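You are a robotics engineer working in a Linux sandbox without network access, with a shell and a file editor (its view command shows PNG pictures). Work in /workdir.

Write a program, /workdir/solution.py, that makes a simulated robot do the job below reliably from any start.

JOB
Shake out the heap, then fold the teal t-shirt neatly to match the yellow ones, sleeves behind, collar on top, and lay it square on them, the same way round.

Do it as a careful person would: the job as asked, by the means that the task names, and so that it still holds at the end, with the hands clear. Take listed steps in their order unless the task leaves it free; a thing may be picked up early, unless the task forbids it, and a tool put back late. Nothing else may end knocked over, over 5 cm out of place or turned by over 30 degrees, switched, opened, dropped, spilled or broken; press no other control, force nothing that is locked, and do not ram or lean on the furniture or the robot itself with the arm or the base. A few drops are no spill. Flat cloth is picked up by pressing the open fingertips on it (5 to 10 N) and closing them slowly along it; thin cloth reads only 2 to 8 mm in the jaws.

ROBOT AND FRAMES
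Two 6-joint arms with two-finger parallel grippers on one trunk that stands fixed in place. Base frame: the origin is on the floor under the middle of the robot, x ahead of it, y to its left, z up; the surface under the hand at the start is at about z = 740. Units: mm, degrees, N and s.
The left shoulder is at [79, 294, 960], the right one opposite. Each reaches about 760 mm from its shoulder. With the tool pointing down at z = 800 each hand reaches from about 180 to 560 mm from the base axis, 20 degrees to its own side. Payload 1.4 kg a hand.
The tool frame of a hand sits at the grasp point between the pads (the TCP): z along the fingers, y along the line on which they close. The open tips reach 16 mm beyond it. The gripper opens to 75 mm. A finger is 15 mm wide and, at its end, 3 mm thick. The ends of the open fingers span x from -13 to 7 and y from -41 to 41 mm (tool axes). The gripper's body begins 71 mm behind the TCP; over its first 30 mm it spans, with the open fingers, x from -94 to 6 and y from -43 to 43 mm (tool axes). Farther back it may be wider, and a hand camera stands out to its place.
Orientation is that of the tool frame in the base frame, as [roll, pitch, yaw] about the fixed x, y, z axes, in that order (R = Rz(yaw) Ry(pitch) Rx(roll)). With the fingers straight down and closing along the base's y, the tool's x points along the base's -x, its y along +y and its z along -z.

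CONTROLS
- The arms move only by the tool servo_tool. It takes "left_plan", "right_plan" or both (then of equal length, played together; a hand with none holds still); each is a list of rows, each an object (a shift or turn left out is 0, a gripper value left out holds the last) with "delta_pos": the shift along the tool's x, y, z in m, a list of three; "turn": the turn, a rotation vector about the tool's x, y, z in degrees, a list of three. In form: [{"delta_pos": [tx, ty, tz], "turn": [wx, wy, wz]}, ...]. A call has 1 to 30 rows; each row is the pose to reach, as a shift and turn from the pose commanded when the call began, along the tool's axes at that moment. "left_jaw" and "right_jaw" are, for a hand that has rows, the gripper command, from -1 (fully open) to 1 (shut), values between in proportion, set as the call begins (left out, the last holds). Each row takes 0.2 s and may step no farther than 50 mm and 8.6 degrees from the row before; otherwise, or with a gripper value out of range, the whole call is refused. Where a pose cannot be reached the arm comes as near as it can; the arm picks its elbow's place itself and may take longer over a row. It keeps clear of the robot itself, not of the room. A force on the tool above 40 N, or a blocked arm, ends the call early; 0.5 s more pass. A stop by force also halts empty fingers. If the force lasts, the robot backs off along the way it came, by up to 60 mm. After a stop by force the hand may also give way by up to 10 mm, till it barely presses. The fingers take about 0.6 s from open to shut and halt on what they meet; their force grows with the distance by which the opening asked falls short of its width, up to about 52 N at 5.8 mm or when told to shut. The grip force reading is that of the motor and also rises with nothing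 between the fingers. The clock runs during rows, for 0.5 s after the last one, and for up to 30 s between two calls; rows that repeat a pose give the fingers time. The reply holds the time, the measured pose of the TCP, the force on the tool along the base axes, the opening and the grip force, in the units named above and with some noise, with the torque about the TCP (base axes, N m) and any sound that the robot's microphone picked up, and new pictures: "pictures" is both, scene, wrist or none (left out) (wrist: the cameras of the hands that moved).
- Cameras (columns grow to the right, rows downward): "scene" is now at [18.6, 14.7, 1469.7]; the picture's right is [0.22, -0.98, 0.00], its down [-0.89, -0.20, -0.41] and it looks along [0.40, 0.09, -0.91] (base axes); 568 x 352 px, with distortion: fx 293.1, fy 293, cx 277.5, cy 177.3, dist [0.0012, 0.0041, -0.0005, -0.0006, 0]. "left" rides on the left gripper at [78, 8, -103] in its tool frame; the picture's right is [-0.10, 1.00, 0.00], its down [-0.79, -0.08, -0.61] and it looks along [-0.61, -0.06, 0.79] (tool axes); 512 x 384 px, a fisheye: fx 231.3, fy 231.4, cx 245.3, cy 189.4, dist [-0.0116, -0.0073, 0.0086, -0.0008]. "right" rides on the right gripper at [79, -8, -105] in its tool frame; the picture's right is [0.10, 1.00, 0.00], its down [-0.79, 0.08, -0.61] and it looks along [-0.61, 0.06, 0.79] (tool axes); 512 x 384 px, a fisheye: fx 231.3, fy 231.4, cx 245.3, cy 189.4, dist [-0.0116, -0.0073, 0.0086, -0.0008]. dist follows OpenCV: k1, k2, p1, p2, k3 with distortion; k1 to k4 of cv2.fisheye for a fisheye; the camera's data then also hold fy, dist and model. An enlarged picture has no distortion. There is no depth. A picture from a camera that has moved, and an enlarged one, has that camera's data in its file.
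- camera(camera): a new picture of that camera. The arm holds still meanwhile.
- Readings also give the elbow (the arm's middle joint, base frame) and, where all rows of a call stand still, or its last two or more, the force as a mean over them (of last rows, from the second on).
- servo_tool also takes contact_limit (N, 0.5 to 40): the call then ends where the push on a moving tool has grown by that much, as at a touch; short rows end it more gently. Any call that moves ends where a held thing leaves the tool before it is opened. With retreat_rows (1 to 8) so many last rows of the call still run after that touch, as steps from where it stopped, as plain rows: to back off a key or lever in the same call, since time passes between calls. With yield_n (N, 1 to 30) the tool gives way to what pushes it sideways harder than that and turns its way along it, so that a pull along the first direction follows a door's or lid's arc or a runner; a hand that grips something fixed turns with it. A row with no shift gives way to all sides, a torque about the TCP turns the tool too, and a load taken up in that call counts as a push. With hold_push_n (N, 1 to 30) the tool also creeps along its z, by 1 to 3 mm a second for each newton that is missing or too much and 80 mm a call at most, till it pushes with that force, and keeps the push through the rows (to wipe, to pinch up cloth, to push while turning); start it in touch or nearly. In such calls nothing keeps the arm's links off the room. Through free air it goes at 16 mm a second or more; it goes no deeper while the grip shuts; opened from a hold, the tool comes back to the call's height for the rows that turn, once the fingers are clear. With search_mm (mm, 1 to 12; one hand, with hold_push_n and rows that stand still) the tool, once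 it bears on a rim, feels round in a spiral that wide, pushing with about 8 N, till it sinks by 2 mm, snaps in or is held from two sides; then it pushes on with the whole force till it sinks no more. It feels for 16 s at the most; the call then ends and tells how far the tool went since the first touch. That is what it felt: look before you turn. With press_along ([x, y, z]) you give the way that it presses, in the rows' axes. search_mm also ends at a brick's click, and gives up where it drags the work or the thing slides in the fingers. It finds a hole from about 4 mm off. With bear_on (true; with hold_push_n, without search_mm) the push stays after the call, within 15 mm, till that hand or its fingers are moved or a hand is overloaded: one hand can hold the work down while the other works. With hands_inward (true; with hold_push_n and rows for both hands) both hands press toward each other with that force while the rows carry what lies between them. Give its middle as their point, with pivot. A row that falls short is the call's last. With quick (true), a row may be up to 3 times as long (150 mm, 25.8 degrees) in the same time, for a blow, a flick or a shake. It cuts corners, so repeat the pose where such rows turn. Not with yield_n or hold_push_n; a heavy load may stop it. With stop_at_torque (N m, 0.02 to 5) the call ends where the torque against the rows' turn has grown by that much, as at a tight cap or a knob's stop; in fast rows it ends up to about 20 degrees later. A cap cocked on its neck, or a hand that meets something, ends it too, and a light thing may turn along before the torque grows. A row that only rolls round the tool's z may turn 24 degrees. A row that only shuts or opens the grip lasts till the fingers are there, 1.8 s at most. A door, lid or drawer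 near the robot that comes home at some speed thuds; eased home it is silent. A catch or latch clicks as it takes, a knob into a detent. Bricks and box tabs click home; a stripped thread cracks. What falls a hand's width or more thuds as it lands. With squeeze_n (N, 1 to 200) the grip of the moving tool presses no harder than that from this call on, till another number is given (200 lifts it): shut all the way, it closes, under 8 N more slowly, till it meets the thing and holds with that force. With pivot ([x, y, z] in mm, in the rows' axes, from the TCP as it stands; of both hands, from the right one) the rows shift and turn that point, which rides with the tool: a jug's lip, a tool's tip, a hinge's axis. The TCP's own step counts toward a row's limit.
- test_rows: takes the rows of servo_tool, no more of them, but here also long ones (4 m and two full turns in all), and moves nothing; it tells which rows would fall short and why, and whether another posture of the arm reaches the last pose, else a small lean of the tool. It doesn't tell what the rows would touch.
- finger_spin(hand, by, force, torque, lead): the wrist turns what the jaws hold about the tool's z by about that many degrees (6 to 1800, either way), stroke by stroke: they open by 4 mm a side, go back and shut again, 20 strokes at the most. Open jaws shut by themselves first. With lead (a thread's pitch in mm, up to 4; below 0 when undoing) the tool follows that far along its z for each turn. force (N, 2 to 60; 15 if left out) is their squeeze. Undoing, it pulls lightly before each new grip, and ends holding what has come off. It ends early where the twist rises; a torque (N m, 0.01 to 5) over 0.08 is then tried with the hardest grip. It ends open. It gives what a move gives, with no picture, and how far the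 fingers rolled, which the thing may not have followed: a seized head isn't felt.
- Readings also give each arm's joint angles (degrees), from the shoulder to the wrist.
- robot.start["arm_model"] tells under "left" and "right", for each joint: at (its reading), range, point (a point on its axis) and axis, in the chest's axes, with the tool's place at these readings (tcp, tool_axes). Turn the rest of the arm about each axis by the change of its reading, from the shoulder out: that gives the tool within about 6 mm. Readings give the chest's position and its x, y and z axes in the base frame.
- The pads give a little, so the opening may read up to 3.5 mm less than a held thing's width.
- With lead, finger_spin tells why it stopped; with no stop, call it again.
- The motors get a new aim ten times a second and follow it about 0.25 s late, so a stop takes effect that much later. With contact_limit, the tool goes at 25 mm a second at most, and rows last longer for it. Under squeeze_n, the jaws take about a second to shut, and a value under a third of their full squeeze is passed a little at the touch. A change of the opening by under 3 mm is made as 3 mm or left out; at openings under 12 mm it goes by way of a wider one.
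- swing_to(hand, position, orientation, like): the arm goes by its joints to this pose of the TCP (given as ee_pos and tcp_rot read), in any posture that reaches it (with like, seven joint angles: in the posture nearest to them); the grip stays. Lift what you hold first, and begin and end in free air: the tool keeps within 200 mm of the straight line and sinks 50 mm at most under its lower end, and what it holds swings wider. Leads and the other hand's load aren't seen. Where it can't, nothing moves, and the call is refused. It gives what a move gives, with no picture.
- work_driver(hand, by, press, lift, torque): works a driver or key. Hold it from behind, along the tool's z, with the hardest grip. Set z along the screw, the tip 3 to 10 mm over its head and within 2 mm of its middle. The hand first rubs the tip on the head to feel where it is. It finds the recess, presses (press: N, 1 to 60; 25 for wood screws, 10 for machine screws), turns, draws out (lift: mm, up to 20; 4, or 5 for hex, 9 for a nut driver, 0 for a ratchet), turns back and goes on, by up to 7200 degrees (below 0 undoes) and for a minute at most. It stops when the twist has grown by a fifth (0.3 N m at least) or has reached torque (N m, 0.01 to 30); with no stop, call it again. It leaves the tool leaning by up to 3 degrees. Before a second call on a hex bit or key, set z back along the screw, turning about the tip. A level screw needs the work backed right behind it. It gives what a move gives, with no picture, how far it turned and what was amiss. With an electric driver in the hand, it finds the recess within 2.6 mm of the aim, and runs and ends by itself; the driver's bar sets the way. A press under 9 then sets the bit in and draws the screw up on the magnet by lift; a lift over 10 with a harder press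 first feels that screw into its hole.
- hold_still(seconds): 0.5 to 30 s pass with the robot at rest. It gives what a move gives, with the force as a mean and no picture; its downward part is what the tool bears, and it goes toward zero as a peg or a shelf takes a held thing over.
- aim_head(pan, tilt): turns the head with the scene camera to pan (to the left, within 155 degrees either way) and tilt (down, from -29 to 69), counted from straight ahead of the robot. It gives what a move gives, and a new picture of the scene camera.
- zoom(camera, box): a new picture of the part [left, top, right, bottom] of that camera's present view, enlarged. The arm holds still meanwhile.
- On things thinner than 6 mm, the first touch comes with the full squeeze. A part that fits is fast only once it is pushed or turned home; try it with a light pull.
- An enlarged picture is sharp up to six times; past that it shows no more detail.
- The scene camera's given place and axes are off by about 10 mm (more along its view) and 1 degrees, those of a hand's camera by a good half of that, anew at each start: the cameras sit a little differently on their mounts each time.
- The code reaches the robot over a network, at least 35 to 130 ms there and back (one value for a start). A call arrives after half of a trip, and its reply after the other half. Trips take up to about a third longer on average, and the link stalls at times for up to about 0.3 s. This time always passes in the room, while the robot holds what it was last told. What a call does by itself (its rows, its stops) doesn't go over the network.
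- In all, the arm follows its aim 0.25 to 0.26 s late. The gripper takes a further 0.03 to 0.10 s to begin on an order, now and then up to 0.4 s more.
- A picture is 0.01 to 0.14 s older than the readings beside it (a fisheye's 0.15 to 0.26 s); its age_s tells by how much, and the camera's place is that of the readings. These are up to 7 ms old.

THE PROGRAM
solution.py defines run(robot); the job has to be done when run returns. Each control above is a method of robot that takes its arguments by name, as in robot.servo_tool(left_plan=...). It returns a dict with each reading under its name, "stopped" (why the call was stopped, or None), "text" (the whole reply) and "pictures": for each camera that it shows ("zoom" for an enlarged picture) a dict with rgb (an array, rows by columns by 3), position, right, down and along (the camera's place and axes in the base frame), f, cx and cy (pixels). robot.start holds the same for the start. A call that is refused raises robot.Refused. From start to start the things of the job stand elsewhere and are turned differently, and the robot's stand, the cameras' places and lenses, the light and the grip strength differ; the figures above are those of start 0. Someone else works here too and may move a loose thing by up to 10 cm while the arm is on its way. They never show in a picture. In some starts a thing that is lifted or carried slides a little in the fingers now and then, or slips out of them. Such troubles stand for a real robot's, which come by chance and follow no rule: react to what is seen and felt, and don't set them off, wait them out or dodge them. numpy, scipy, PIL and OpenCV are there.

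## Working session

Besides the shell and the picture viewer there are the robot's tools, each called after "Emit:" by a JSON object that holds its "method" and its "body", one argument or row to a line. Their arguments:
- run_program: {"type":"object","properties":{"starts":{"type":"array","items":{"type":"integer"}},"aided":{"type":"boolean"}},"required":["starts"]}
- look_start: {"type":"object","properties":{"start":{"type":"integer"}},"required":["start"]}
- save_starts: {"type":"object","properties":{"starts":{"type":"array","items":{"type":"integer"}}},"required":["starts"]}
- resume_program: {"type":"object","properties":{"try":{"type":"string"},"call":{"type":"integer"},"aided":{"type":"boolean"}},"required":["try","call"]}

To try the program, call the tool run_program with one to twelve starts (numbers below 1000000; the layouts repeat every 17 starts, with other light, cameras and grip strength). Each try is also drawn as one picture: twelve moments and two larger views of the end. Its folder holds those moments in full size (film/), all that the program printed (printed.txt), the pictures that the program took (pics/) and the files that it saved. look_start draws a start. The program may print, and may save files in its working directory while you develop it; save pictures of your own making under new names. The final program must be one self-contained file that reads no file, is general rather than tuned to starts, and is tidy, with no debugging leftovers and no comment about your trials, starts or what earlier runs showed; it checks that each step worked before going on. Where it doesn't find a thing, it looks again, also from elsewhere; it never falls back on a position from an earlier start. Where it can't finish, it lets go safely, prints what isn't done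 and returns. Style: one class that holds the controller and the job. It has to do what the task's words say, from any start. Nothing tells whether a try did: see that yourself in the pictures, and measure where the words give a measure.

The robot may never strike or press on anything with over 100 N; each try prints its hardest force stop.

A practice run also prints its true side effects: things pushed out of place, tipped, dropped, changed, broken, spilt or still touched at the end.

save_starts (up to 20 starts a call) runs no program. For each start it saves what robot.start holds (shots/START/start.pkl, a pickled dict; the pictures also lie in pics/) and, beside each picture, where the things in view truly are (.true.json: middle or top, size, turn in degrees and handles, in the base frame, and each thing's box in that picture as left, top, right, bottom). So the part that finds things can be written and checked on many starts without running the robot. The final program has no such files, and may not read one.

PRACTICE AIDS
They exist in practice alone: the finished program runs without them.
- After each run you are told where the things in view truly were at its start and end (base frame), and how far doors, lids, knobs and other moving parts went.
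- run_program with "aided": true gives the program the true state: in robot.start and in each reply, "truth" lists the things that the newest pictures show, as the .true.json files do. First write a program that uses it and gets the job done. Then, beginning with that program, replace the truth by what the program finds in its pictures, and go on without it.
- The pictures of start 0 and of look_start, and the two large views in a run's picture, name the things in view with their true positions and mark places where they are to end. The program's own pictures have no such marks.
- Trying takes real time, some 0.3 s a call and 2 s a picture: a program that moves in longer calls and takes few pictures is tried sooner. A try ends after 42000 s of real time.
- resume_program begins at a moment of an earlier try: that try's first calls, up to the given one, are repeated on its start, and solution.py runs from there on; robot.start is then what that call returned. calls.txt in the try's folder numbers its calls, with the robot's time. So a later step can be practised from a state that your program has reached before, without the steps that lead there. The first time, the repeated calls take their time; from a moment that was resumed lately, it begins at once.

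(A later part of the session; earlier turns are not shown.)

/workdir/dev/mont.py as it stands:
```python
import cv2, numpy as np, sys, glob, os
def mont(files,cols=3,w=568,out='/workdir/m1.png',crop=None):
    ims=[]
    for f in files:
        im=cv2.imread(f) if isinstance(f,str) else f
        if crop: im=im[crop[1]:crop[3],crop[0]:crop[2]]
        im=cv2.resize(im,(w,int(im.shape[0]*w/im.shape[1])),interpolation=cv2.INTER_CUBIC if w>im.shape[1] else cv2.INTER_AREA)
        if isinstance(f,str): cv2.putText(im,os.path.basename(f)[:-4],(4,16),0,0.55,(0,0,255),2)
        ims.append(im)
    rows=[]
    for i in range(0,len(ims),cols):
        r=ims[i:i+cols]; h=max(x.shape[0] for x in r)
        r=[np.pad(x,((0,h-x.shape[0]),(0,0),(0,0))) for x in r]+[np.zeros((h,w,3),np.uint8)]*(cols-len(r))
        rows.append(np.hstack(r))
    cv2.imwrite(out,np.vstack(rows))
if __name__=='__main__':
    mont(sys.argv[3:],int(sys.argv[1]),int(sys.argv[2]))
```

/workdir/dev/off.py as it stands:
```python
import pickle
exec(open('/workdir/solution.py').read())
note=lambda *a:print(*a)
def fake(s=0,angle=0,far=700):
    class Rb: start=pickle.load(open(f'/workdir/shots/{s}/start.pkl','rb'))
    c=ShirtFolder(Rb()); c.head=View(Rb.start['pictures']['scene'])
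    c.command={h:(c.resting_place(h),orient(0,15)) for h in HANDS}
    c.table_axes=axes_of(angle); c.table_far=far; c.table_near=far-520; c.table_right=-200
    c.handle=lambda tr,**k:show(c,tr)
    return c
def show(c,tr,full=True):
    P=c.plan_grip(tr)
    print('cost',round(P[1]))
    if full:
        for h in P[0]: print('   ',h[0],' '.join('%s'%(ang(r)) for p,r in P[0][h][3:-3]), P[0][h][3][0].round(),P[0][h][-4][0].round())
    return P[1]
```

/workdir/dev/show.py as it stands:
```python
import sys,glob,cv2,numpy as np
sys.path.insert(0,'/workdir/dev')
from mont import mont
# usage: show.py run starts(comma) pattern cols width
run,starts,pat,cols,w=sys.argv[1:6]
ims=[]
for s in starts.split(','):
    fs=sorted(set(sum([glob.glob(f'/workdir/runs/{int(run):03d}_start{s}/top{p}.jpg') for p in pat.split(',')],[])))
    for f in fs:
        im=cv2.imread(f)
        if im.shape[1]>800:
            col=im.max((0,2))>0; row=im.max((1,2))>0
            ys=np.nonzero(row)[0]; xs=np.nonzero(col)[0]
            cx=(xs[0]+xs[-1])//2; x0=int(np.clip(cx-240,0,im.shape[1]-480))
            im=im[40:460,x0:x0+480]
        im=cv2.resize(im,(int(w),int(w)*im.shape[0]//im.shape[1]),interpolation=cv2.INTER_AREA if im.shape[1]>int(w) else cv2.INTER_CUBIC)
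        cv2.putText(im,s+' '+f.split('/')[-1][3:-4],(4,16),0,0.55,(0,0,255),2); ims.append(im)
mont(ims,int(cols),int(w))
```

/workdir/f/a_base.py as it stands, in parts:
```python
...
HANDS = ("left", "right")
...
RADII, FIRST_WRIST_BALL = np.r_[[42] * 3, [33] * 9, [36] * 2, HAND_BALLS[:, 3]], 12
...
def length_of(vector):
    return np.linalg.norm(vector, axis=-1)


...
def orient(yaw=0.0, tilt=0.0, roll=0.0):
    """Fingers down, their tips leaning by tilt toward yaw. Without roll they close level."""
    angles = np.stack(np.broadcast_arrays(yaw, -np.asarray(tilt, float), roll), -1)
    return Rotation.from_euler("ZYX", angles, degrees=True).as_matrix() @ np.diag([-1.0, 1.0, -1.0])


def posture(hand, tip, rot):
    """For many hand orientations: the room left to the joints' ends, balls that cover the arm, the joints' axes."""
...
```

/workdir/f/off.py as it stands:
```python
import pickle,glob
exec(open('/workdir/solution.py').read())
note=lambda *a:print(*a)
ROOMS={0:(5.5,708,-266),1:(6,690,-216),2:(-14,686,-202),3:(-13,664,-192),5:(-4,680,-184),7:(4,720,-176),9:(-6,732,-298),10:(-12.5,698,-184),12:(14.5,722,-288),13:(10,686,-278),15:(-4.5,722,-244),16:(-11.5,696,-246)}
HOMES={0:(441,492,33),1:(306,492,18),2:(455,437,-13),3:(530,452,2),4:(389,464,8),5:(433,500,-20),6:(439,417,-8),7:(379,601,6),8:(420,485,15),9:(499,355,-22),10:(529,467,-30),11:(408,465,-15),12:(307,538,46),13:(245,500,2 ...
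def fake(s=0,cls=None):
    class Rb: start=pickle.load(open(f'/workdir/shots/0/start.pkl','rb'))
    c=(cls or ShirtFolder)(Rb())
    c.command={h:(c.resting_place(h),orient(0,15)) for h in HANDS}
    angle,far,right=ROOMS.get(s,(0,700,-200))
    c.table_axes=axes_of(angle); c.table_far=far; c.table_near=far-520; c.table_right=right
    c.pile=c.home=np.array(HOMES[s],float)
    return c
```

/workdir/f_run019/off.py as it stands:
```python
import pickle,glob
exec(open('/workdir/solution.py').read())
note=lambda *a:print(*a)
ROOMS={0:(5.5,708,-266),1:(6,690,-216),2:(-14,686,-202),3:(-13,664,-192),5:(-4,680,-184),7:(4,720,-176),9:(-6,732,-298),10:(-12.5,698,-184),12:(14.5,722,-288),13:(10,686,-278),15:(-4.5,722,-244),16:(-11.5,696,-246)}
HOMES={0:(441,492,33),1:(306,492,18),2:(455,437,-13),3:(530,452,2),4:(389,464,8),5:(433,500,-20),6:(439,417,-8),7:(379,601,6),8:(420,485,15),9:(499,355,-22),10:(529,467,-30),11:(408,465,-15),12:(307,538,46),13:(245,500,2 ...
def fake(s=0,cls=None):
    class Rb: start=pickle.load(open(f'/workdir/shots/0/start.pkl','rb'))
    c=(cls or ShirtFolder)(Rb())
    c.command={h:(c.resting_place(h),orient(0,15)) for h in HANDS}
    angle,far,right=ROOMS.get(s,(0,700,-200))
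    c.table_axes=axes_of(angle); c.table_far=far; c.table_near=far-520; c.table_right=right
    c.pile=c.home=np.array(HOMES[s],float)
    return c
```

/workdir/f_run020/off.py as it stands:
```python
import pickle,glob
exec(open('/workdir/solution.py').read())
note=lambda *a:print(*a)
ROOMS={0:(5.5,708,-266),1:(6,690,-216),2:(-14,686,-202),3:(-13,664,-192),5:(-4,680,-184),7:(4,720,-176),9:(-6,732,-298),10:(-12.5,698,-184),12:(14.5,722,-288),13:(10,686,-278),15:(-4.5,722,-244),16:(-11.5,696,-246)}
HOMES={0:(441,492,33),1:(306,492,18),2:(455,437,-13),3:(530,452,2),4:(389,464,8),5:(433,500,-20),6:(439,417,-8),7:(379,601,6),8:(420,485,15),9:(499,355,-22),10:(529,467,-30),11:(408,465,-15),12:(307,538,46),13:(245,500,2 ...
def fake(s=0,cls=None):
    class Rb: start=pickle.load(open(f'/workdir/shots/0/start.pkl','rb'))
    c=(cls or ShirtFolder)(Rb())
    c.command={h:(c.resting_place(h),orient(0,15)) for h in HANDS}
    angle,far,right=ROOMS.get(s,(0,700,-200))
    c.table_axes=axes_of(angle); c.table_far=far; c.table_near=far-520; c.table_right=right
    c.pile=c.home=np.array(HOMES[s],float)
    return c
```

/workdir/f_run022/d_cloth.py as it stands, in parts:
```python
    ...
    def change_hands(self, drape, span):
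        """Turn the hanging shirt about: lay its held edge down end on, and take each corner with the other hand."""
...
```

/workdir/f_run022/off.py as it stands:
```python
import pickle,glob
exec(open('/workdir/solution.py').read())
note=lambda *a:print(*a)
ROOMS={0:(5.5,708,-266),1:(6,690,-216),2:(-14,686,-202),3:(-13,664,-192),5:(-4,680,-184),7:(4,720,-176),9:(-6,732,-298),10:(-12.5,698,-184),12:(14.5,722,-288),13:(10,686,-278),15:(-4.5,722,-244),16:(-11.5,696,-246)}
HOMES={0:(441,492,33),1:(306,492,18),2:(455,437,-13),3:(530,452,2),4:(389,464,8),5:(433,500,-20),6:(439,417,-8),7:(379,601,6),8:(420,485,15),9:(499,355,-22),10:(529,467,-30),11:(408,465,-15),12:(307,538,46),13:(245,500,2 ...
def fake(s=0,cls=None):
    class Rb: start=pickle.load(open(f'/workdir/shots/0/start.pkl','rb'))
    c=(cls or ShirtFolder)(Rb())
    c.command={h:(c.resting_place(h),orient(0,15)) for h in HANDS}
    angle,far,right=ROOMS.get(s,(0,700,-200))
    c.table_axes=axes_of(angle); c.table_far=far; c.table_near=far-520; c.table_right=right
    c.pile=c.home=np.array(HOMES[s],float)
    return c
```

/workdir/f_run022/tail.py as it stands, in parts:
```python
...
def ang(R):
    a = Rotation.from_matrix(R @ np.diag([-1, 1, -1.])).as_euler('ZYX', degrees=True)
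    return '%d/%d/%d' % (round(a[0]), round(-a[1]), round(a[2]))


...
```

View /workdir/runs/022_start2053/film.png

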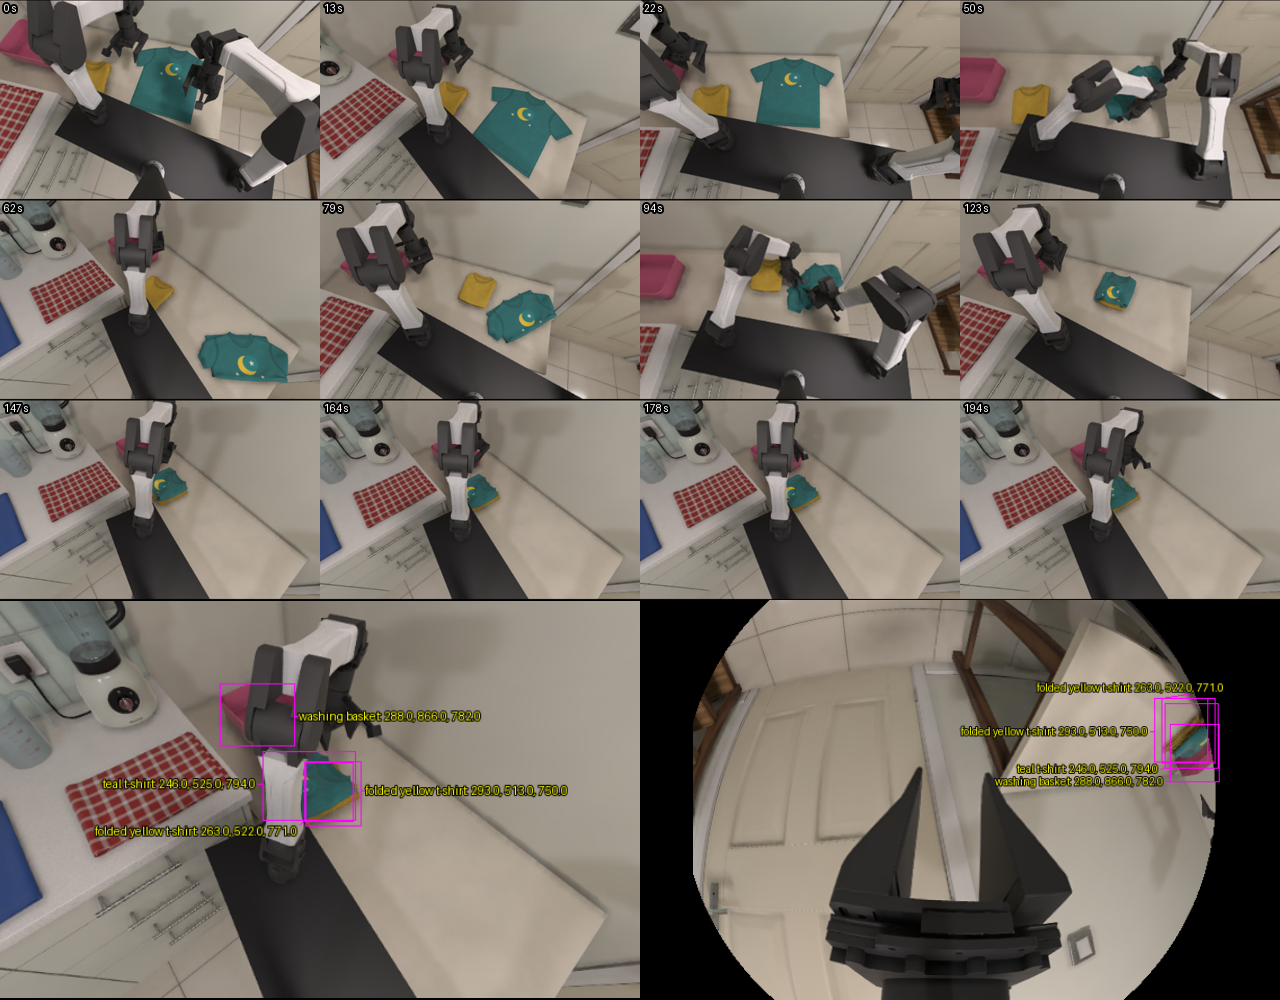

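```bash
cd /workdir; head -c 1500 runs/022_start2054/calls.txt; echo; ls runs/022_start2054 | head -50; for s in 2056 2073; do echo == $s; grep -vE "^  aim|carried|held" runs/022_start$s/log.txt | sed 's/real=[0-9]* //' | cut -c1-260; done
```

```text
1 0.8 s servo_tool
2 0.9 s camera
3 1.0 s camera
4 4.5 s servo_tool
5 6.2 s aim_head
6 8.2 s aim_head
7 9.8 s aim_head
8 12.5 s aim_head
9 13.7 s aim_head
10 13.8 s zoom
11 16.3 s aim_head
12 16.4 s zoom
13 18.0 s aim_head
14 18.2 s zoom
15 25.1 s servo_tool
16 26.4 s servo_tool
17 27.4 s servo_tool
18 29.0 s servo_tool
19 34.7 s servo_tool
20 35.7 s servo_tool
21 38.5 s servo_tool
22 40.5 s servo_tool
23 46.4 s servo_tool
24 47.8 s servo_tool
25 51.5 s servo_tool
26 52.6 s aim_head
27 52.7 s zoom
28 54.8 s aim_head
29 56.0 s aim_head
30 56.1 s zoom
31 59.0 s servo_tool
32 60.5 s servo_tool
33 62.1 s servo_tool
34 65.1 s servo_tool
35 66.3 s servo_tool
36 69.2 s servo_tool
37 70.6 s aim_head
38 71.8 s aim_head
39 71.9 s zoom
40 74.1 s aim_head
41 74.3 s zoom
42 81.8 s servo_tool
43 82.9 s servo_tool
44 83.8 s servo_tool
45 85.2 s servo_tool
46 90.8 s servo_tool
47 91.9 s servo_tool
48 97.9 s servo_tool
49 100.0 s hold_still
50 103.2 s servo_tool
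51 105.3 s hold_still
52 108.6 s servo_tool
53 109.6 s servo_tool
54 114.4 s servo_tool
55 115.8 s aim_head
56 115.9 s zoom
57 116.6 s zoom
58 120.9 s servo_tool
59 122.2 s servo_tool
60 123.0 s servo_tool
61 124.2 s servo_tool
62 125.6 s servo_tool
63 126.9 s servo_tool
64 128.1 s servo_tool
65 129.3 s servo_tool
66 130.8 s servo_tool
67 132.0 s servo_tool
68 134.4 s servo_tool
69 135.7 s aim_head
70 136.9 s aim_head
71 137.0 s zoom
72 137.7 s zoom

calls.txt
film
film.png
log.txt
pics
printed.txt
raw01_4.png
raw02_2.png
raw03_4.png
raw04_4.png
raw05_52.png
raw06_52.png
solution.py
top01_halve.jpg
top02_lay_on_pile.jpg
top03_laid.jpg
top04_home.jpg
== 2056
PILE [563.3 276.8   8.7] [([566.0, 278.0], 9.0), ([576.0, 285.0], 6.0)]
SEE 1 share 0.20 t=16 [(0.2, 851.0, [[244, -135], [316, -141], [350, -253], [284, -60]])]
SEE 2 share 0.20 t=18 [(0.2, 851.0, [[244, -135], [316, -141], [350, -253], [284, -60]])]
  plan 13 l 40/0/0 40/0/-10 50/0/-20 60/-5/-40 60/-10/-60
  plan 13 r -40/0/0 -50/0/10 -60/0/20 -60/-5/40 -60/-10/60
  plan 28 l -60/35/0 -60/40/0 -60/45/10 -60/55/20 -60/65/30
  plan 13 r -40/0/0 -50/0/10 -60/0/20 -60/-5/40 -60/-10/60
OP draw_out {'left': array([279.4, -54.5, 740. ])} {'left': '40/0/0'}
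  lay (array([ 328., -270.]), -100.0)
  plan 22 l 60/-10/-40 50/-5/-30 40/0/-30 40/0/-30 40/5/-30 40/10/-20 40/10/-20
SEE 3 share 0.40 t=58 [(0.42, 785.0, [[280, 27], [431, 85], [434, 164], [345, -257]])]
  plan 9 l 58/0/0 58/0/0 60/0/0 65/0/-10 70/0/-20 | r 38/5/0 38/5/0 40/10/0 45/15/0 50/20/-10
OP stretch_out {'left': array([429.4, 153.6, 740. ]), 'right': array([ 339.3, -253.7,  740. ])} {'left': '58/0/0', 'right': '38/5/0'}
  lay (array([274.,  -6.]), 180.0)
  plan 15 l 80/0/-20 80/0/-10 80/0/0 80/0/0 80/5/0 80/10/0 80/10/0 | r 50/20/-10 50/15/0 50/10/0 50/10/0 50/10/0 50/10/0 50/10/0
SEE 4 share 0.67 t=87 [(0.71, 776.0, [[558, -174], [530, 136], [281, 171], [286, -251]])]
  FIT [ 336.   -39.5 -175.     0.1   -4.4] outline gaps 26.1 32.0 [] [1, 2, 1, 7, 0, 0]
  plan 12 l 85/0/0 85/-5/0 84/-10/-10 82/-15/-20 80/-25/-30 | r 75/10/0 75/10/-10 74/15/-10 72/20/-20 70/30/-30
OP open_out {'left': array([518.5, 117. , 740. ]), 'right': array([ 542.5, -162. ,  740. ])} {'left': '85/0/0', 'right': '75/10/0'}
  PRINT faces robot True
  plan 28 l 50/0/-30 50/0/-20 50/0/-20 50/0/-20 50/0/-20 60/0/-20 70/0/-20 70/-5/-20 70/0/-10 70/5/-10 | r 30/20/10 30/15/10 30/10/10 30/5/0 30/5/0 30/5/0 30/5/0 30/5/0 30/10/0 30/10/0
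SHORT None ['left hand out of reach, approached as far as the arm can: row 19 (row 19: the arm would meet the other arm; short by 23.0 mm and 3.0 degrees)', 'right hand out of reach, approached as far as the arm can: row 19 (row 19: the arm would meet the othe
   at t=118.3 | l p=[ 565  126 1017] d=[0 0 0] F=[1 0 2] w=3.2 | r p=[ 273  132 1017] d=[0 0 0] F=[0 1 2] w=2.2
LETGO
  lay (array([ 328., -270.]), -100.0)
  plan 38 l 40/25/-30 40/20/-30 40/15/-30 40/10/-30 40/10/-30 40/10/-20 40/10/-20
SEE 5 share 0.37 t=143 [(0.44, 793.0, [[265, -81], [314, -263], [413, 34], [500, 138]])]
JUDGE ['the t-shirt does not lie folded on the pile']
SEE 6 share 0.42 t=145 [(0.44, 793.0, [[265, -81], [314, -263], [413, 34], [500, 138]])]
SEE 7 share 0.42 t=147 [(0.44, 793.0, [[265, -81], [314, -263], [413, 34], [500, 138]])]
  plan 7 l 49/0/0 49/0/0 53/0/0 62/0/-10 70/0/-20 | r 49/5/0 49/5/0 53/5/0 62/5/-10 70/5/-20
OP stretch_out {'left': array([476. , 154.7, 740. ]), 'right': array([ 321. , -248.8,  740. ])} {'left': '49/0/0', 'right': '49/5/0'}
  lay (array([274.,  -6.]), 180.0)
  plan 14 l 80/0/-20 80/0/-10 80/0/0 80/0/0 80/5/0 80/10/0 80/10/0 | r 80/5/-20 80/5/-10 70/5/0 70/5/0 70/5/0 70/5/0 70/5/0
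SEE 8 share 0.54 t=180 [(0.58, 763.0, [[468, -58], [247, -257], [528, -109], [318, 240]])]
  FIT [270.  -21.8  45.1   0.4  -0.2] outline gaps 36.5 30.0 [] [0, 16, 0, 3, 12, 2]
  plan 16 l 85/5/0 85/5/0 76/5/-10 58/10/-20 40/15/-30 | r 95/20/0 95/20/-10 86/20/-10 68/25/-10 50/35/-10
OP open_out {'left': array([298., 198., 740.]), 'right': array([490. ,   7.5, 740. ])} {'left': '85/5/0', 'right': '95/20/0'}
  PRINT faces robot False
  plan 22 l 30/15/-20 30/10/-20 30/10/-20 30/10/-20 30/10/-20 30/15/-20 30/15/-20 30/20/-20 30/20/-10 30/20/-10 | r 0/15/20 0/10/10 0/5/10 0/0/0 0/0/0 0/0/0 0/0/0 0/5/0 0/10/0 0/10/0
SHORT None ['left hand out of reach, approached as far as the arm can: row 20 (row 20: the arm would meet the other arm; short by 19.0 mm and 2.0 degrees)']
   at t=212.3 | l p=[555 126 963] d=[0 0 0] F=[-10   3  -5] w=3.8 | r p=[276 135 949] d=[0 0 0] F=[-4 -9 -3] w=2.3
LETGO
  lay (array([ 328., -270.]), -100.0)
  plan 34 l 50/25/-30 40/20/-30 40/15/-30 40/10/-30 40/10/-30 40/10/-20 40/10/-20
SEE 9 share 0.28 t=238 [(0.34, 803.0, [[304, -80], [359, 44], [409, 91], [371, -262]])]
JUDGE ['the t-shirt does not lie folded on the pile']
SEE 10 share 0.32 t=240 [(0.34, 803.0, [[304, -80], [359, 44], [409, 91], [371, -262]])]
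SEE 11 share 0.32 t=242 [(0.34, 803.0, [[304, -80], [359, 44], [409, 91], [371, -262]])]
  plan 10 l 61/0/0 61/0/0 63/0/0 66/0/-10 70/0/-20 | r 41/5/0 41/5/0 43/10/0 46/15/0 50/20/-10
OP stretch_out {'left': array([396.3,  92.8, 740. ]), 'right': array([ 337.5, -274.3,  740. ])} {'left': '61/0/0', 'right': '41/5/0'}
  lay (array([274.,  -6.]), 180.0)
  plan 15 l 80/0/-20 80/0/-10 80/0/0 80/0/0 80/5/0 80/10/0 80/10/0 | r 60/20/-10 60/15/0 60/10/0 60/10/0 60/10/0 60/10/0 60/10/0
SEE 12 share 0.66 t=276 [(0.7, 775.0, [[549, -180], [547, 138], [270, 202], [305, -233]])]
  FIT [ 341.   -28.  -178.2   -1.2   -4. ] outline gaps 25.3 20.0 [] [3, 3, 2, 3, 0, 0]
  plan 11 l 82/0/0 82/-5/0 81/-10/-10 81/-15/-20 80/-25/-30 | r 72/10/0 72/10/0 71/15/-10 71/20/-20 70/30/-30
OP open_out {'left': array([529. , 118.5, 740. ]), 'right': array([ 536.5, -163.5,  740. ])} {'left': '82/0/0', 'right': '72/10/0'}
  PRINT faces robot True
  plan 28 l 50/0/-30 50/0/-20 50/0/-20 50/0/-20 50/0/-20 60/0/-20 70/0/-20 70/-5/-20 70/0/-10 70/5/-10 | r 30/20/10 30/15/10 30/10/10 30/5/0 30/0/0 30/0/0 30/0/0 30/5/0 30/10/0 30/10/0
SHORT None ['left hand out of reach, approached as far as the arm can: row 19 (row 19: the arm would meet the other arm; short by 29.0 mm and 3.0 degrees)']
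   at t=307.0 | l p=[ 564  121 1023] d=[0 0 0] F=[0 1 2] w=3.2 | r p=[273 131 996] d=[0 0 0] F=[-1 -1  1] w=2.3
LETGO
  lay (array([ 328., -270.]), -100.0)
  plan 38 l 40/25/-30 40/20/-30 40/15/-30 40/10/-30 40/10/-30 40/10/-20 40/10/-20
SEE 13 share 0.32 t=332 [(0.39, 779.0, [[328, -106], [326, -270], [417, 34], [492, 152]])]
JUDGE ['the t-shirt does not lie folded on the pile']
SEE 14 share 0.37 t=334 [(0.39, 779.0, [[328, -106], [326, -270], [417, 34], [492, 152]])]
SEE 15 share 0.37 t=335 [(0.39, 779.0, [[328, -106], [326, -270], [417, 34], [492, 152]])]
  plan 7 l 48/0/0 48/0/0 53/0/0 61/0/-10 70/0/-20 | r 48/5/0 48/5/0 53/5/0 61/5/-10 70/5/-20
OP stretch_out {'left': array([478.8, 139.4, 740. ]), 'right': array([ 321.7, -256.8,  740. ])} {'left': '48/0/0', 'right': '48/5/0'}
  lay (array([274.,  -6.]), 180.0)
  plan 14 l 80/0/-20 80/0/-10 80/0/0 80/0/0 80/5/0 80/10/0 80/10/0 | r 80/5/-20 80/5/-10 70/5/0 70/5/0 70/5/0 70/5/0 70/5/0
SEE 16 share 0.57 t=369 [(0.62, 768.0, [[465, -45], [269, -264], [544, -132], [265, 236]])]
  FIT [289.9 -29.6  40.9   0.1  -2.8] outline gaps 31.0 20.0 [] [0, 20, 0, 3, 4, 2]
  plan 16 l 91/-5/0 91/-5/0 83/0/-10 66/5/-20 50/10/-30 | r 91/20/0 91/20/-10 83/20/-10 66/25/-10 50/35/-10
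OP open_out {'left': array([335.5, 184.5, 740. ]), 'right': array([508. , -13.5, 740. ])} {'left': '91/-5/0', 'right': '91/20/0'}
  PRINT faces robot True
  lay (array([616., -78.]), 0.0)
  plan 19 l 50/5/-20 50/5/-20 50/10/-20 50/15/-20 50/20/-20 50/20/-10 50/20/-10 | r 50/25/-10 50/20/-10 50/20/-10 50/25/-10 50/25/-10 50/20/-10 50/20/-10
LETGO
SEE 17 share 0.76 t=411 [(0.91, 769.0, [[240, 39], [261, -272], [562, -244], [562, 143]])]
JUDGE ['the t-shirt does not lie folded on the pile']
== 2073
PILE [564.  277.    8.7] [([566.0, 278.0], 9.0), ([576.0, 285.0], 6.0)]
SEE 1 share 0.20 t=16 [(0.2, 851.0, [[244, -135], [316, -141], [350, -253], [284, -60]])]
SEE 2 share 0.20 t=17 [(0.2, 851.0, [[244, -135], [316, -141], [350, -253], [284, -60]])]
  plan 13 l 40/0/0 40/0/-10 50/0/-20 60/-5/-40 60/-10/-60
  plan 13 r -40/0/0 -50/0/10 -60/0/20 -60/-5/40 -60/-10/60
  plan 28 l -60/35/0 -60/40/0 -60/45/10 -60/55/20 -60/65/30
  plan 13 r -40/0/0 -50/0/10 -60/0/20 -60/-5/40 -60/-10/60
OP draw_out {'left': array([279.5, -54.5, 740. ])} {'left': '40/0/0'}
  lay (array([ 328., -270.]), -100.0)
  plan 22 l 60/-10/-40 50/-5/-30 40/0/-30 40/0/-30 40/5/-30 40/10/-20 40/10/-20
SEE 3 share 0.34 t=57 [(0.35, 782.0, [[331, 35], [391, 51], [418, 166], [329, -262]])]
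  plan 10 l 59/0/0 59/0/0 61/0/0 66/0/-10 70/0/-20 | r 39/5/0 39/5/0 41/10/0 46/15/0 50/20/-10
OP stretch_out {'left': array([415. , 150.6, 740. ]), 'right': array([ 335.9, -262.1,  740. ])} {'left': '59/0/0', 'right': '39/5/0'}
  lay (array([274.,  -6.]), 180.0)
  plan 15 l 80/0/-20 80/0/-10 80/0/0 80/0/0 80/5/0 80/10/0 80/10/0 | r 50/20/-10 50/15/0 50/10/0 50/10/0 50/10/0 50/10/0 50/10/0
SEE 4 share 0.73 t=85 [(0.77, 771.0, [[548, -163], [536, 145], [273, 209], [265, -241]])]
  FIT [ 338.   -19.5 -177.2   -0.9   -4.7] outline gaps 14.9 35.0 [] [3, 2, 1, 3, 0, 0]
  plan 12 l 83/0/0 83/-5/0 82/-10/-10 81/-15/-20 80/-25/-30 | r 73/10/0 73/10/-10 72/15/-10 71/20/-20 70/30/-30
OP open_out {'left': array([524.5, 130.5, 740. ]), 'right': array([ 538., -150.,  740.])} {'left': '83/0/0', 'right': '73/10/0'}
  PRINT faces robot True
  plan 28 l 50/0/-30 50/0/-20 50/0/-20 50/0/-20 50/0/-20 60/0/-20 70/0/-20 70/-5/-20 70/0/-10 70/5/-10 | r 30/20/10 30/15/10 30/10/10 30/5/0 30/5/0 30/5/0 30/5/0 30/5/0 30/10/0 30/10/0
SHORT None ['left hand out of reach, approached as far as the arm can: row 1 (row 1: the arm would meet the other arm; short by 26.0 mm and 3.0 degrees)']
   at t=110.7 | l p=[ 561  126 1024] d=[0 0 0] F=[1 1 4] w=2.4 | r p=[273 136 998] d=[0 0 0] F=[-1 -2  1] w=2.4
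LETGO
  lay (array([ 328., -270.]), -100.0)
  plan 38 l 40/25/-30 40/20/-30 40/15/-30 40/10/-30 40/10/-30 40/10/-20 40/10/-20
SEE 5 share 0.30 t=136 [(0.35, 805.0, [[280, -28], [323, -270], [421, 30], [429, 107]])]
JUDGE ['the t-shirt does not lie folded on the pile']
SEE 6 share 0.34 t=137 [(0.35, 805.0, [[280, -28], [323, -270], [421, 30], [429, 107]])]
SEE 7 share 0.35 t=139 [(0.35, 805.0, [[280, -28], [323, -270], [421, 30], [429, 107]])]
  plan 9 l 71/0/0 71/0/0 71/0/0 70/0/-10 70/0/-20 | r 61/5/0 61/5/0 61/10/0 60/15/0 60/20/-10
OP stretch_out {'left': array([321. , 145.5, 740. ]), 'right': array([ 328.5, -255.3,  740. ])} {'left': '71/0/0', 'right': '61/5/0'}
  lay (array([274.,  -6.]), 180.0)
  plan 15 l 80/0/-20 80/0/-10 80/0/0 80/0/0 80/5/0 80/10/0 80/10/0 | r 60/20/-10 60/15/0 60/10/0 60/10/0 60/10/0 60/10/0 60/10/0
SEE 8 share 0.65 t=172 [(0.69, 773.0, [[511, -152], [264, -214], [417, 57], [515, 171]])]
  FIT [320.2  14.5 103.   -2.9  -0.3] outline gaps 26.6 13.0 [] [15, 3, 0, 3, 0, 5]
  plan 10 l 70/0/0 70/0/-10 70/0/-20 70/0/-40 70/-5/-60
  plan 17 r 60/20/0 60/25/0 60/35/-10 60/50/-20 60/65/-30
OP draw_out {'left': array([281.6, 216.6, 740. ])} {'left': '70/0/0'}
  lay (array([ 328., -270.]), -100.0)
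  plan 22 l 60/-10/-40 50/-5/-30 40/0/-30 40/0/-30 40/5/-30 40/10/-20 40/10/-20
SEE 9 share 0.31 t=206 [(0.34, 783.0, [[329, 150], [369, 68], [361, -116], [389, -19]])]
  plan 7 l 68/0/0 68/0/0 69/0/0 69/0/-10 70/0/-20 | r 68/5/0 68/5/0 69/5/0 69/5/-10 70/5/-20
OP stretch_out {'left': array([330.3, 139.6, 740. ]), 'right': array([ 316.7, -285.4,  740. ])} {'left': '68/0/0', 'right': '68/5/0'}
  lay (array([274.,  -6.]), 180.0)
  plan 14 l 80/0/-20 80/0/-10 80/0/0 80/0/0 80/5/0 80/10/0 80/10/0 | r 80/5/-20 80/5/-10 70/5/0 70/5/0 70/5/0 70/5/0 70/5/0
SEE 10 share 0.57 t=239 [(0.61, 771.0, [[276, 240], [499, 116], [469, -204], [459, -26]])]
  FIT [ 284.7   -3.2 -111.9   -1.8   -0.4] outline gaps 34.7 21.0 [] [10, 16, 4, 0, 4, 0]
  plan 10 l 70/0/0 70/0/-10 70/0/-20 70/0/-40 70/-5/-60
  plan 20 r 60/30/0 60/30/0 60/40/-10 60/55/-20 60/65/-30
OP draw_out {'left': array([488.6, 104.5, 740. ])} {'left': '70/0/0'}
  lay (array([ 328., -270.]), -100.0)
  plan 22 l 60/-10/-40 50/-5/-30 40/0/-30 40/0/-30 40/5/-30 40/10/-20 40/10/-20
SEE 11 share 0.45 t=273 [(0.48, 777.0, [[323, 17], [321, -275], [371, 16], [418, 200]])]
  plan 5 l 57/0/0 57/0/0 60/0/0 65/0/-10 70/0/-20 | r 77/0/0 77/0/0 80/0/0 85/0/-10 90/0/-20
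OP stretch_out {'left': array([417. , 185.8, 740. ]), 'right': array([ 313.6, -268.3,  740. ])} {'left': '57/0/0', 'right': '77/0/0'}
  lay (array([274.,  -6.]), 180.0)
  plan 14 l 80/0/-20 80/0/-10 80/0/0 80/0/0 80/5/0 80/10/0 80/10/0 | r 80/0/-20 80/0/-10 80/0/0 80/0/0 80/0/0 70/5/0 70/5/0
SEE 12 share 0.62 t=302 [(0.66, 776.0, [[281, 18], [304, -267], [561, -125], [270, 246]])]
  FIT [304.4 -25.4  41.2  -0.6  -1.5] outline gaps 30.0 22.0 [] [0, 24, 5, 2, 2, 1]
  plan 17 l 91/-5/0 91/-5/0 83/0/-10 67/5/-20 50/10/-30 | r 71/20/0 71/25/0 63/25/0 47/30/0 30/35/0
OP open_out {'left': array([347.5, 189. , 740. ]), 'right': array([523. , -10.5, 740. ])} {'left': '91/-5/0', 'right': '71/20/0'}
  PRINT faces robot True
  lay (array([616., -78.]), 0.0)
  plan 19 l 50/5/-20 50/5/-20 50/10/-20 50/15/-20 50/20/-20 50/20/-10 50/20/-10 | r 30/25/0 30/20/0 30/20/0 30/25/-10 30/25/-10 30/20/-10 30/20/-10
LETGO
SEE 13 share 0.76 t=341 [(0.9, 768.0, [[239, 61], [249, -243], [557, -293], [549, 87]])]
JUDGE ['the t-shirt does not lie folded on the pile']
```

```bash
cd /workdir; grep -h -B3 -A1 "meet the other" runs/0{17,18,19,20,21}_start*/log.txt | sed 's/real=[0-9]* //' | cut -c1-330; grep -n -A8 "def change_hands" runs/021_start1053/solution.py; grep -c "OP change_hands" runs/0{18,19,20,21}_start*/log.txt | grep -v ":0"
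```

```text
  carried t=94.7 | r p=[ 263  308 1121] d=[ 4 -6  2] F=[ -4 -11  -5] w=6.3 | l p=[ 410  377 1115] d=[-4 -1 -3] F=[ 0 -1  0] w=6.3
  carried t=99.9 | r p=[367  82 960] d=[ 2  4 -6] F=[6 7 0] w=6.2 | l p=[515 139 971] d=[-4 -1  3] F=[-10   0  -3] w=6.3
  carried t=105.3 | r p=[336 317 811] d=[ 2 -2 12] F=[ -6 -14   2] w=6.2 | l p=[497 332 802] d=[-5 -8  8] F=[-6 -1  2] w=6.2
SHORT None ['right hand out of reach, approached as far as the arm can: row 2 (row 2: the arm would meet the other arm; short by 29.0 mm and 2.0 degrees)']
   at t=107.7 | r p=[334 319 822] d=[0 0 0] F=[ 7 13 -2] w=35.1 | l p=[502 335 859] d=[0 0 0] F=[0 0 0] w=35.1
--
OP change_hands {'left': array([278.5, -12. , 740. ]), 'right': array([538., -21., 740.])} {'left': '38/10/0', 'right': '-2/20/0'}
  aim l [ 1.9  4.2 -1.2 -0.9 -0.8  0.4] q [ 0.3 -0.1  0.4 -0.6 -0.2 -0.1] shift [ 1.9  4.2 -1.2]
  aim r [-14.3 -16.   -4.1  -3.1   2.2   3.2] q [-0.2 -0.   0.4  3.   0.6 -3.4] shift [-14.3 -16.   -4.1]
SHORT None ['right hand out of reach, approached as far as the arm can: row 2 (row 2: the arm would meet the other arm; short by 5.0 mm and 1.0 degrees)']
   at t=138.5 | l p=[279 -18 744] d=[  9 -11  24] F=[-2  5 11] w=32.3 | r p=[552  -3 751] d=[26 11 63] F=[-2 -2 14] w=31.9
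--
  carried t=108.0 | l p=[ 397  133 1142] d=[-1  1  0] F=[-6  0 -8] w=2.2 | r p=[ 394 -115 1149] d=[-4  4  2] F=[-6 -2 -7] w=2.8
  PRINT faces robot False
  plan 19 l 40/5/-20 40/5/-20 40/5/-20 40/5/-20 40/5/-20 40/5/-20 40/10/-10 40/10/-10 | r 50/20/0 50/15/0 50/10/0 50/10/0 50/10/0 50/10/0 50/10/0 50/10/0
SHORT None ['left hand out of reach, approached as far as the arm can: row 1 (row 1: the arm would meet the other arm; short by 17.0 mm and 1.0 degrees)', 'right hand out of reach, approached as far as the arm can: row 1 (row 1: the arm would meet the other arm; short by 28.0 mm and 3.0 degrees)']
   at t=116.7 | l p=[ 525  169 1041] d=[0 0 0] F=[-1  0  3] w=2.2 | r p=[ 257  178 1060] d=[0 0 0] F=[-1  0  0] w=2.8
--
  carried t=265.1 | l p=[ 391  135 1133] d=[ 0 -4 -6] F=[-1  0 -3] w=3.8 | r p=[ 399 -124 1134] d=[ 4  5 -8] F=[ 0  0 -2] w=3.2
  PRINT faces robot False
  plan 18 l 50/0/-20 50/0/-20 50/0/-20 50/0/-20 50/0/-20 50/5/-20 50/10/-10 50/10/-10 | r 50/20/0 50/15/0 50/10/0 50/10/0 50/10/0 50/10/0 50/10/0 50/10/0
SHORT None ['left hand out of reach, approached as far as the arm can: row 16 (row 16: the arm would meet the other arm; short by 19.0 mm and 1.0 degrees)', 'right hand out of reach, approached as far as the arm can: row 16 (row 16: the arm would meet the other arm; short by 20.0 mm and 2.0 degrees)']
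   at t=273.1 | l p=[ 525  166 1044] d=[0 0 0] F=[1 0 3] w=3.8 | r p=[ 249  172 1048] d=[0 0 0] F=[-1  1  3] w=3.2
953:    def change_hands(self, drape, span):
954-        """Turn the hanging shirt about: lay its held edge down end on, and take each corner with the other hand."""
955-        top, end = drape[:, 1].max() + 12, np.array([400.0, -20.0])
956-        path = [(end + [0, 80], -45, top), (end + [0, 190], -90, 0.9 * top)]
957-        self.lay_loosely(path + [(place, -90, height) for place, height in self.lay_path(end, -90, 190)], span / 2)
958-        self.see_cloth()
959-        grips = self.on_cloth(end + np.outer([-span / 2, span / 2], unit(0)))
960-        self.lift_and_shake(self.plan_lift(dict(zip(HANDS, grips)), drape, span)[0])
961-
runs/021_start1022/log.txt:1
runs/021_start1036/log.txt:1
runs/021_start33/log.txt:1
```

```bash
cd /workdir/f; cat > o13.py <<'E'
exec(open('off.py').read())
def gap(l,lo,r,ro):
    a=posture('left',np.array(l,float),orient(*lo)[None])[1][0]; b=posture('right',np.array(r,float),orient(*ro)[None])[1][0]
    d=length_of(a[:,None]-b)-RADII[:,None]-RADII
    i,j=np.unravel_index(d.argmin(),d.shape)
    print(round(d.min()),i,j,a[i].round(),b[j].round())
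    return a,b
a,b=gap((565,126,1017),(50,0,-20),(273,132,1017),(30,7,5))
print(np.c_[a[:15],b[:15]].round())
gap((564,121,1023),(50,0,-20),(273,131,996),(30,7,5))
a,b=gap((555,126,963),(30,10,-20),(276,135,949),(0,0,0))
print(np.c_[a[:15],b[:15]].round())
gap((525,169,1041),(40,5,-20),(257,178,1060),(50,12,0))
gap((525,166,1044),(50,0,-20),(249,172,1048),(50,12,0))
gap((279,-18,744),(38,10,0),(552,-3,751),(-2,20,0))
E
python3 o13.py
```

```text
-1 4 13 [ 337.  241. 1186.] [ 326.  179. 1211.]
[[ 209.  268. 1047.  133. -168. 1050.]
 [ 252.  259. 1077.  154. -130. 1080.]
 [ 295.  250. 1106.  175.  -92. 1110.]
 [ 287.  252. 1167.  171. -100. 1171.]
 [ 337.  241. 1186.  196.  -54. 1193.]
 [ 386.  231. 1206.  222.   -8. 1215.]
 [ 331.  243. 1130.  194.  -59. 1136.]
 [ 369.  234. 1156.  213.  -23. 1164.]
 [ 407.  226. 1182.  233.   12. 1192.]
 [ 445.  218. 1207.  253.   47. 1220.]
 [ 483.  210. 1233.  272.   83. 1248.]
 [ 521.  202. 1259.  292.  118. 1275.]
 [ 544.  197. 1188.  297.  128. 1202.]
 [ 599.  186. 1207.  326.  179. 1211.]
 [ 557.  186. 1140.  300.  135. 1152.]]
-8 4 13 [ 335.  239. 1189.] [ 326.  178. 1190.]
-19 7 13 [ 350.  230. 1158.] [ 348.  187. 1131.]
[[ 196.  267. 1064.  142. -161. 1031.]
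 [ 235.  258. 1098.  166. -121. 1055.]
 [ 273.  248. 1133.  190.  -80. 1079.]
 [ 282.  246. 1194.  190.  -80. 1141.]
 [ 329.  235. 1197.  217.  -35. 1154.]
 [ 377.  223. 1200.  243.   10. 1168.]
 [ 311.  239. 1145.  210.  -46. 1099.]
 [ 350.  230. 1158.  232.   -9. 1120.]
 [ 389.  220. 1170.  253.   27. 1142.]
 [ 429.  211. 1183.  274.   63. 1163.]
 [ 468.  201. 1195.  296.   99. 1184.]
 [ 507.  192. 1208.  317.  135. 1205.]
 [ 533.  185. 1139.  317.  135. 1131.]
 [ 587.  172. 1160.  348.  187. 1131.]
 [ 549.  174. 1091.  317.  135. 1080.]]
-16 3 22 [ 270.  269. 1185.] [ 268.  234. 1177.]
-3 3 22 [ 270.  270. 1185.] [ 260.  228. 1165.]
24 13 7 [321. -61. 930.] [ 367. -104.  999.]
```

```bash
cd /workdir; python3 dev/show.py 022 2056,2073 '*trouble*' 3 640
```

```text
(no output)
```

View /workdir/m1.png

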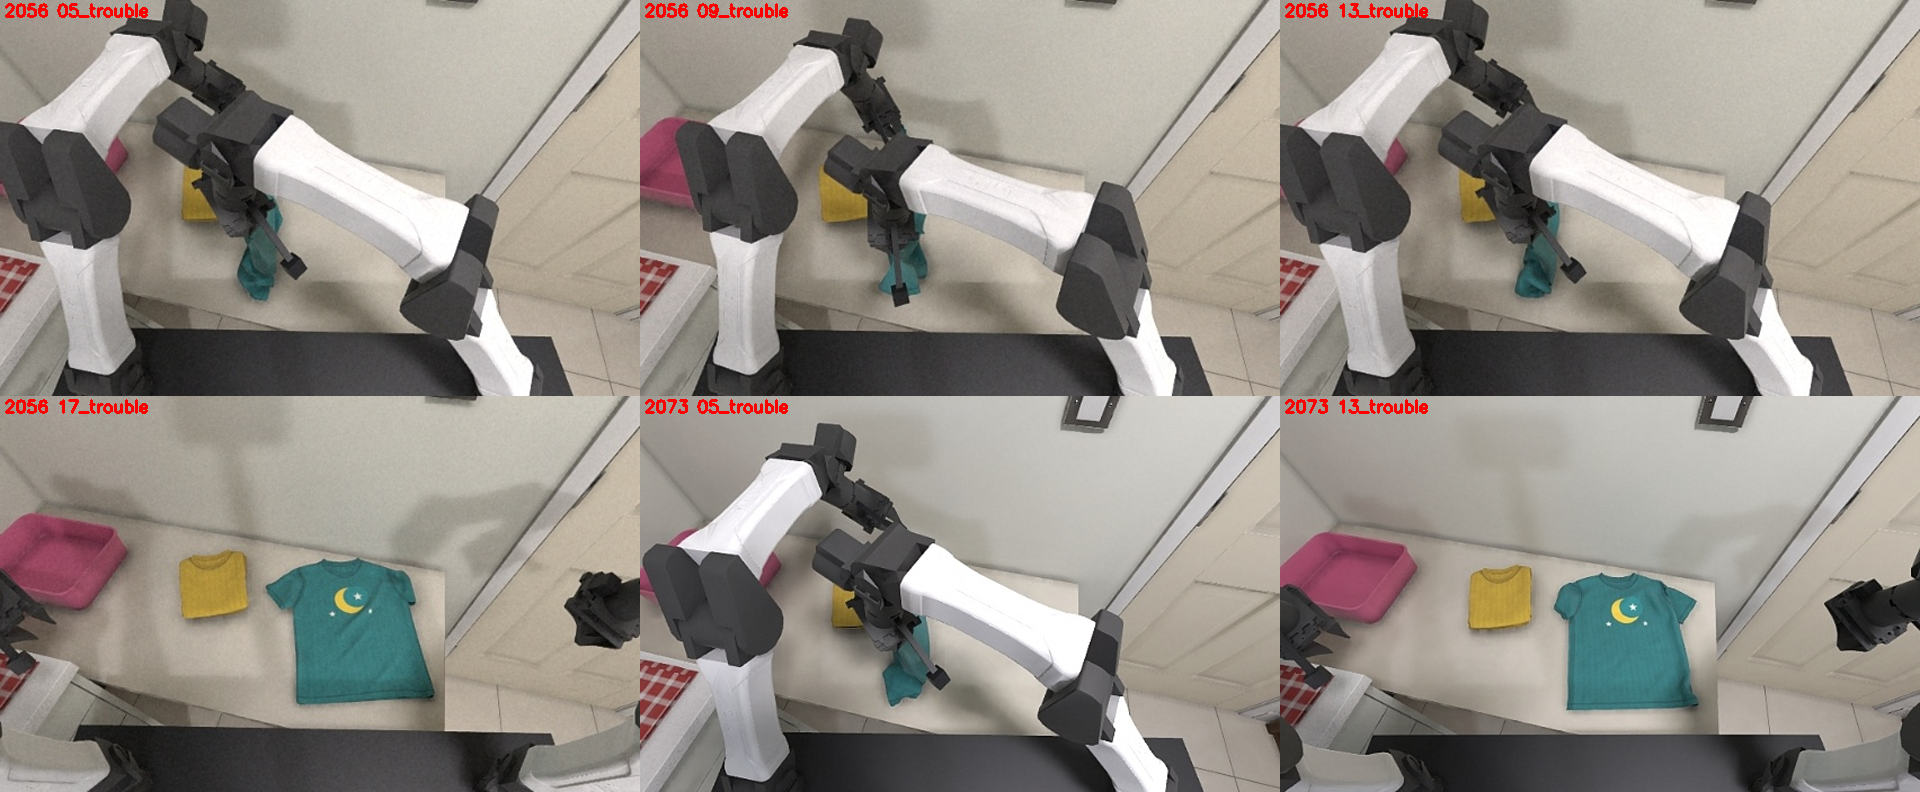

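```bash
cd /workdir/f; cat > o13.py <<'E'
exec(open('off.py').read())
def gap(l,lo,r,ro):
    lo=orient(*lo) if len(np.shape(lo))==1 else lo; ro=orient(*ro) if len(np.shape(ro))==1 else ro
    a=posture('left',np.array(l,float),lo[None])[1][0]; b=posture('right',np.array(r,float),ro[None])[1][0]
    d=length_of(a[:,None]-b)-RADII[:,None]-RADII
    i,j=np.unravel_index(d.argmin(),d.shape)
    print(round(d.min()),i,j,a[i].round(),b[j].round(),np.round(l),ang(lo),np.round(r),ang(ro))
    return a,b
c=fake(16)
c.command={'left':(np.array([400,145,1140.]),orient(80,-25,-30)),'right':(np.array([400,-145,1140.]),orient(70,30,-30))}
c.holding=set(HANDS)
def pd(poses):
    for (l,lo),(r,ro) in zip(poses['left'],poses['right']): gap(l,lo,r,ro)
    raise KeyError
c.put_down=pd
drape=np.array([[0,429.]])
try: c.change_hands(drape,290)
except KeyError: pass
gap((565,126,1017),(50,0,-20),(273,132,1017),(30,22,10))
gap((555,126,963),(30,15,-20),(276,135,949),(0,15,20))
gap((525,169,1041),(40,5,-20),(257,178,1060),(50,30,0))
E
python3 o13.py
```

```text
158 15 21 [ 425.   72. 1264.] [ 334.  -99. 1306.] [ 523.  138. 1181.] 85/-5/-50 [ 317.  -68. 1181.] 65/45/0
103 4 22 [ 256.  275. 1262.] [ 249.  121. 1264.] [ 565.  125. 1137.] 50/0/-50 [ 275.  125. 1137.] 30/45/10
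77 7 22 [ 300.  263. 1207.] [ 279.  138. 1191.] [ 565.  125. 1062.] 50/0/-40 [ 275.  125. 1062.] 30/30/10
51 7 13 [ 325.  251. 1178.] [ 298.  135. 1188.] [565. 125. 983.] 50/0/-30 [275. 125. 983.] 30/20/10
36 6 13 [ 315.  246. 1135.] [ 313.  144. 1107.] [565. 125. 905.] 50/0/-20 [275. 125. 905.] 30/15/10
37 7 13 [ 357.  227. 1127.] [ 329.  136. 1079.] [565. 109. 881.] 50/0/-20 [275. 109. 881.] 30/10/10
37 7 13 [ 362.  197. 1101.] [ 328.  127. 1029.] [565.  64. 839.] 50/0/-20 [275.  64. 839.] 30/5/0
54 7 13 [ 368.  168. 1069.] [331.  82. 989.] [565.  21. 799.] 50/0/-20 [275.  21. 799.] 30/5/0
61 8 13 [ 400.  120. 1033.] [334.  43. 952.] [565. -16. 762.] 60/0/-20 [275. -16. 762.] 30/5/0
58 8 13 [ 393.  101. 1022.] [335.  23. 939.] [565. -35. 749.] 70/0/-20 [275. -35. 749.] 30/5/0
52 8 13 [ 392.  113. 1066.] [ 335.   23. 1009.] [565. -35. 819.] 70/-5/-20 [275. -35. 819.] 30/5/0
336 15 22 [ 390.  158. 1037.] [ 325. -211. 1035.] [438. 228. 920.] 70/0/-10 [ 292. -262.  920.] 30/10/0
571 0 0 [  90.  330. 1117.] [  96. -326. 1117.] [310. 490. 970.] 70/5/-10 [ 310. -490.  970.] 30/10/0
44 2 22 [ 295.  250. 1106.] [ 292.  154. 1144.] [ 565  126 1017] 50/0/-20 [ 273  132 1017] 30/22/10
46 7 13 [ 330.  228. 1172.] [ 298.  120. 1150.] [555 126 963] 30/15/-20 [276 135 949] 0/15/20
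18 3 22 [ 270.  269. 1185.] [ 243.  205. 1187.] [ 525  169 1041] 40/5/-20 [ 257  178 1060] 50/30/0
```

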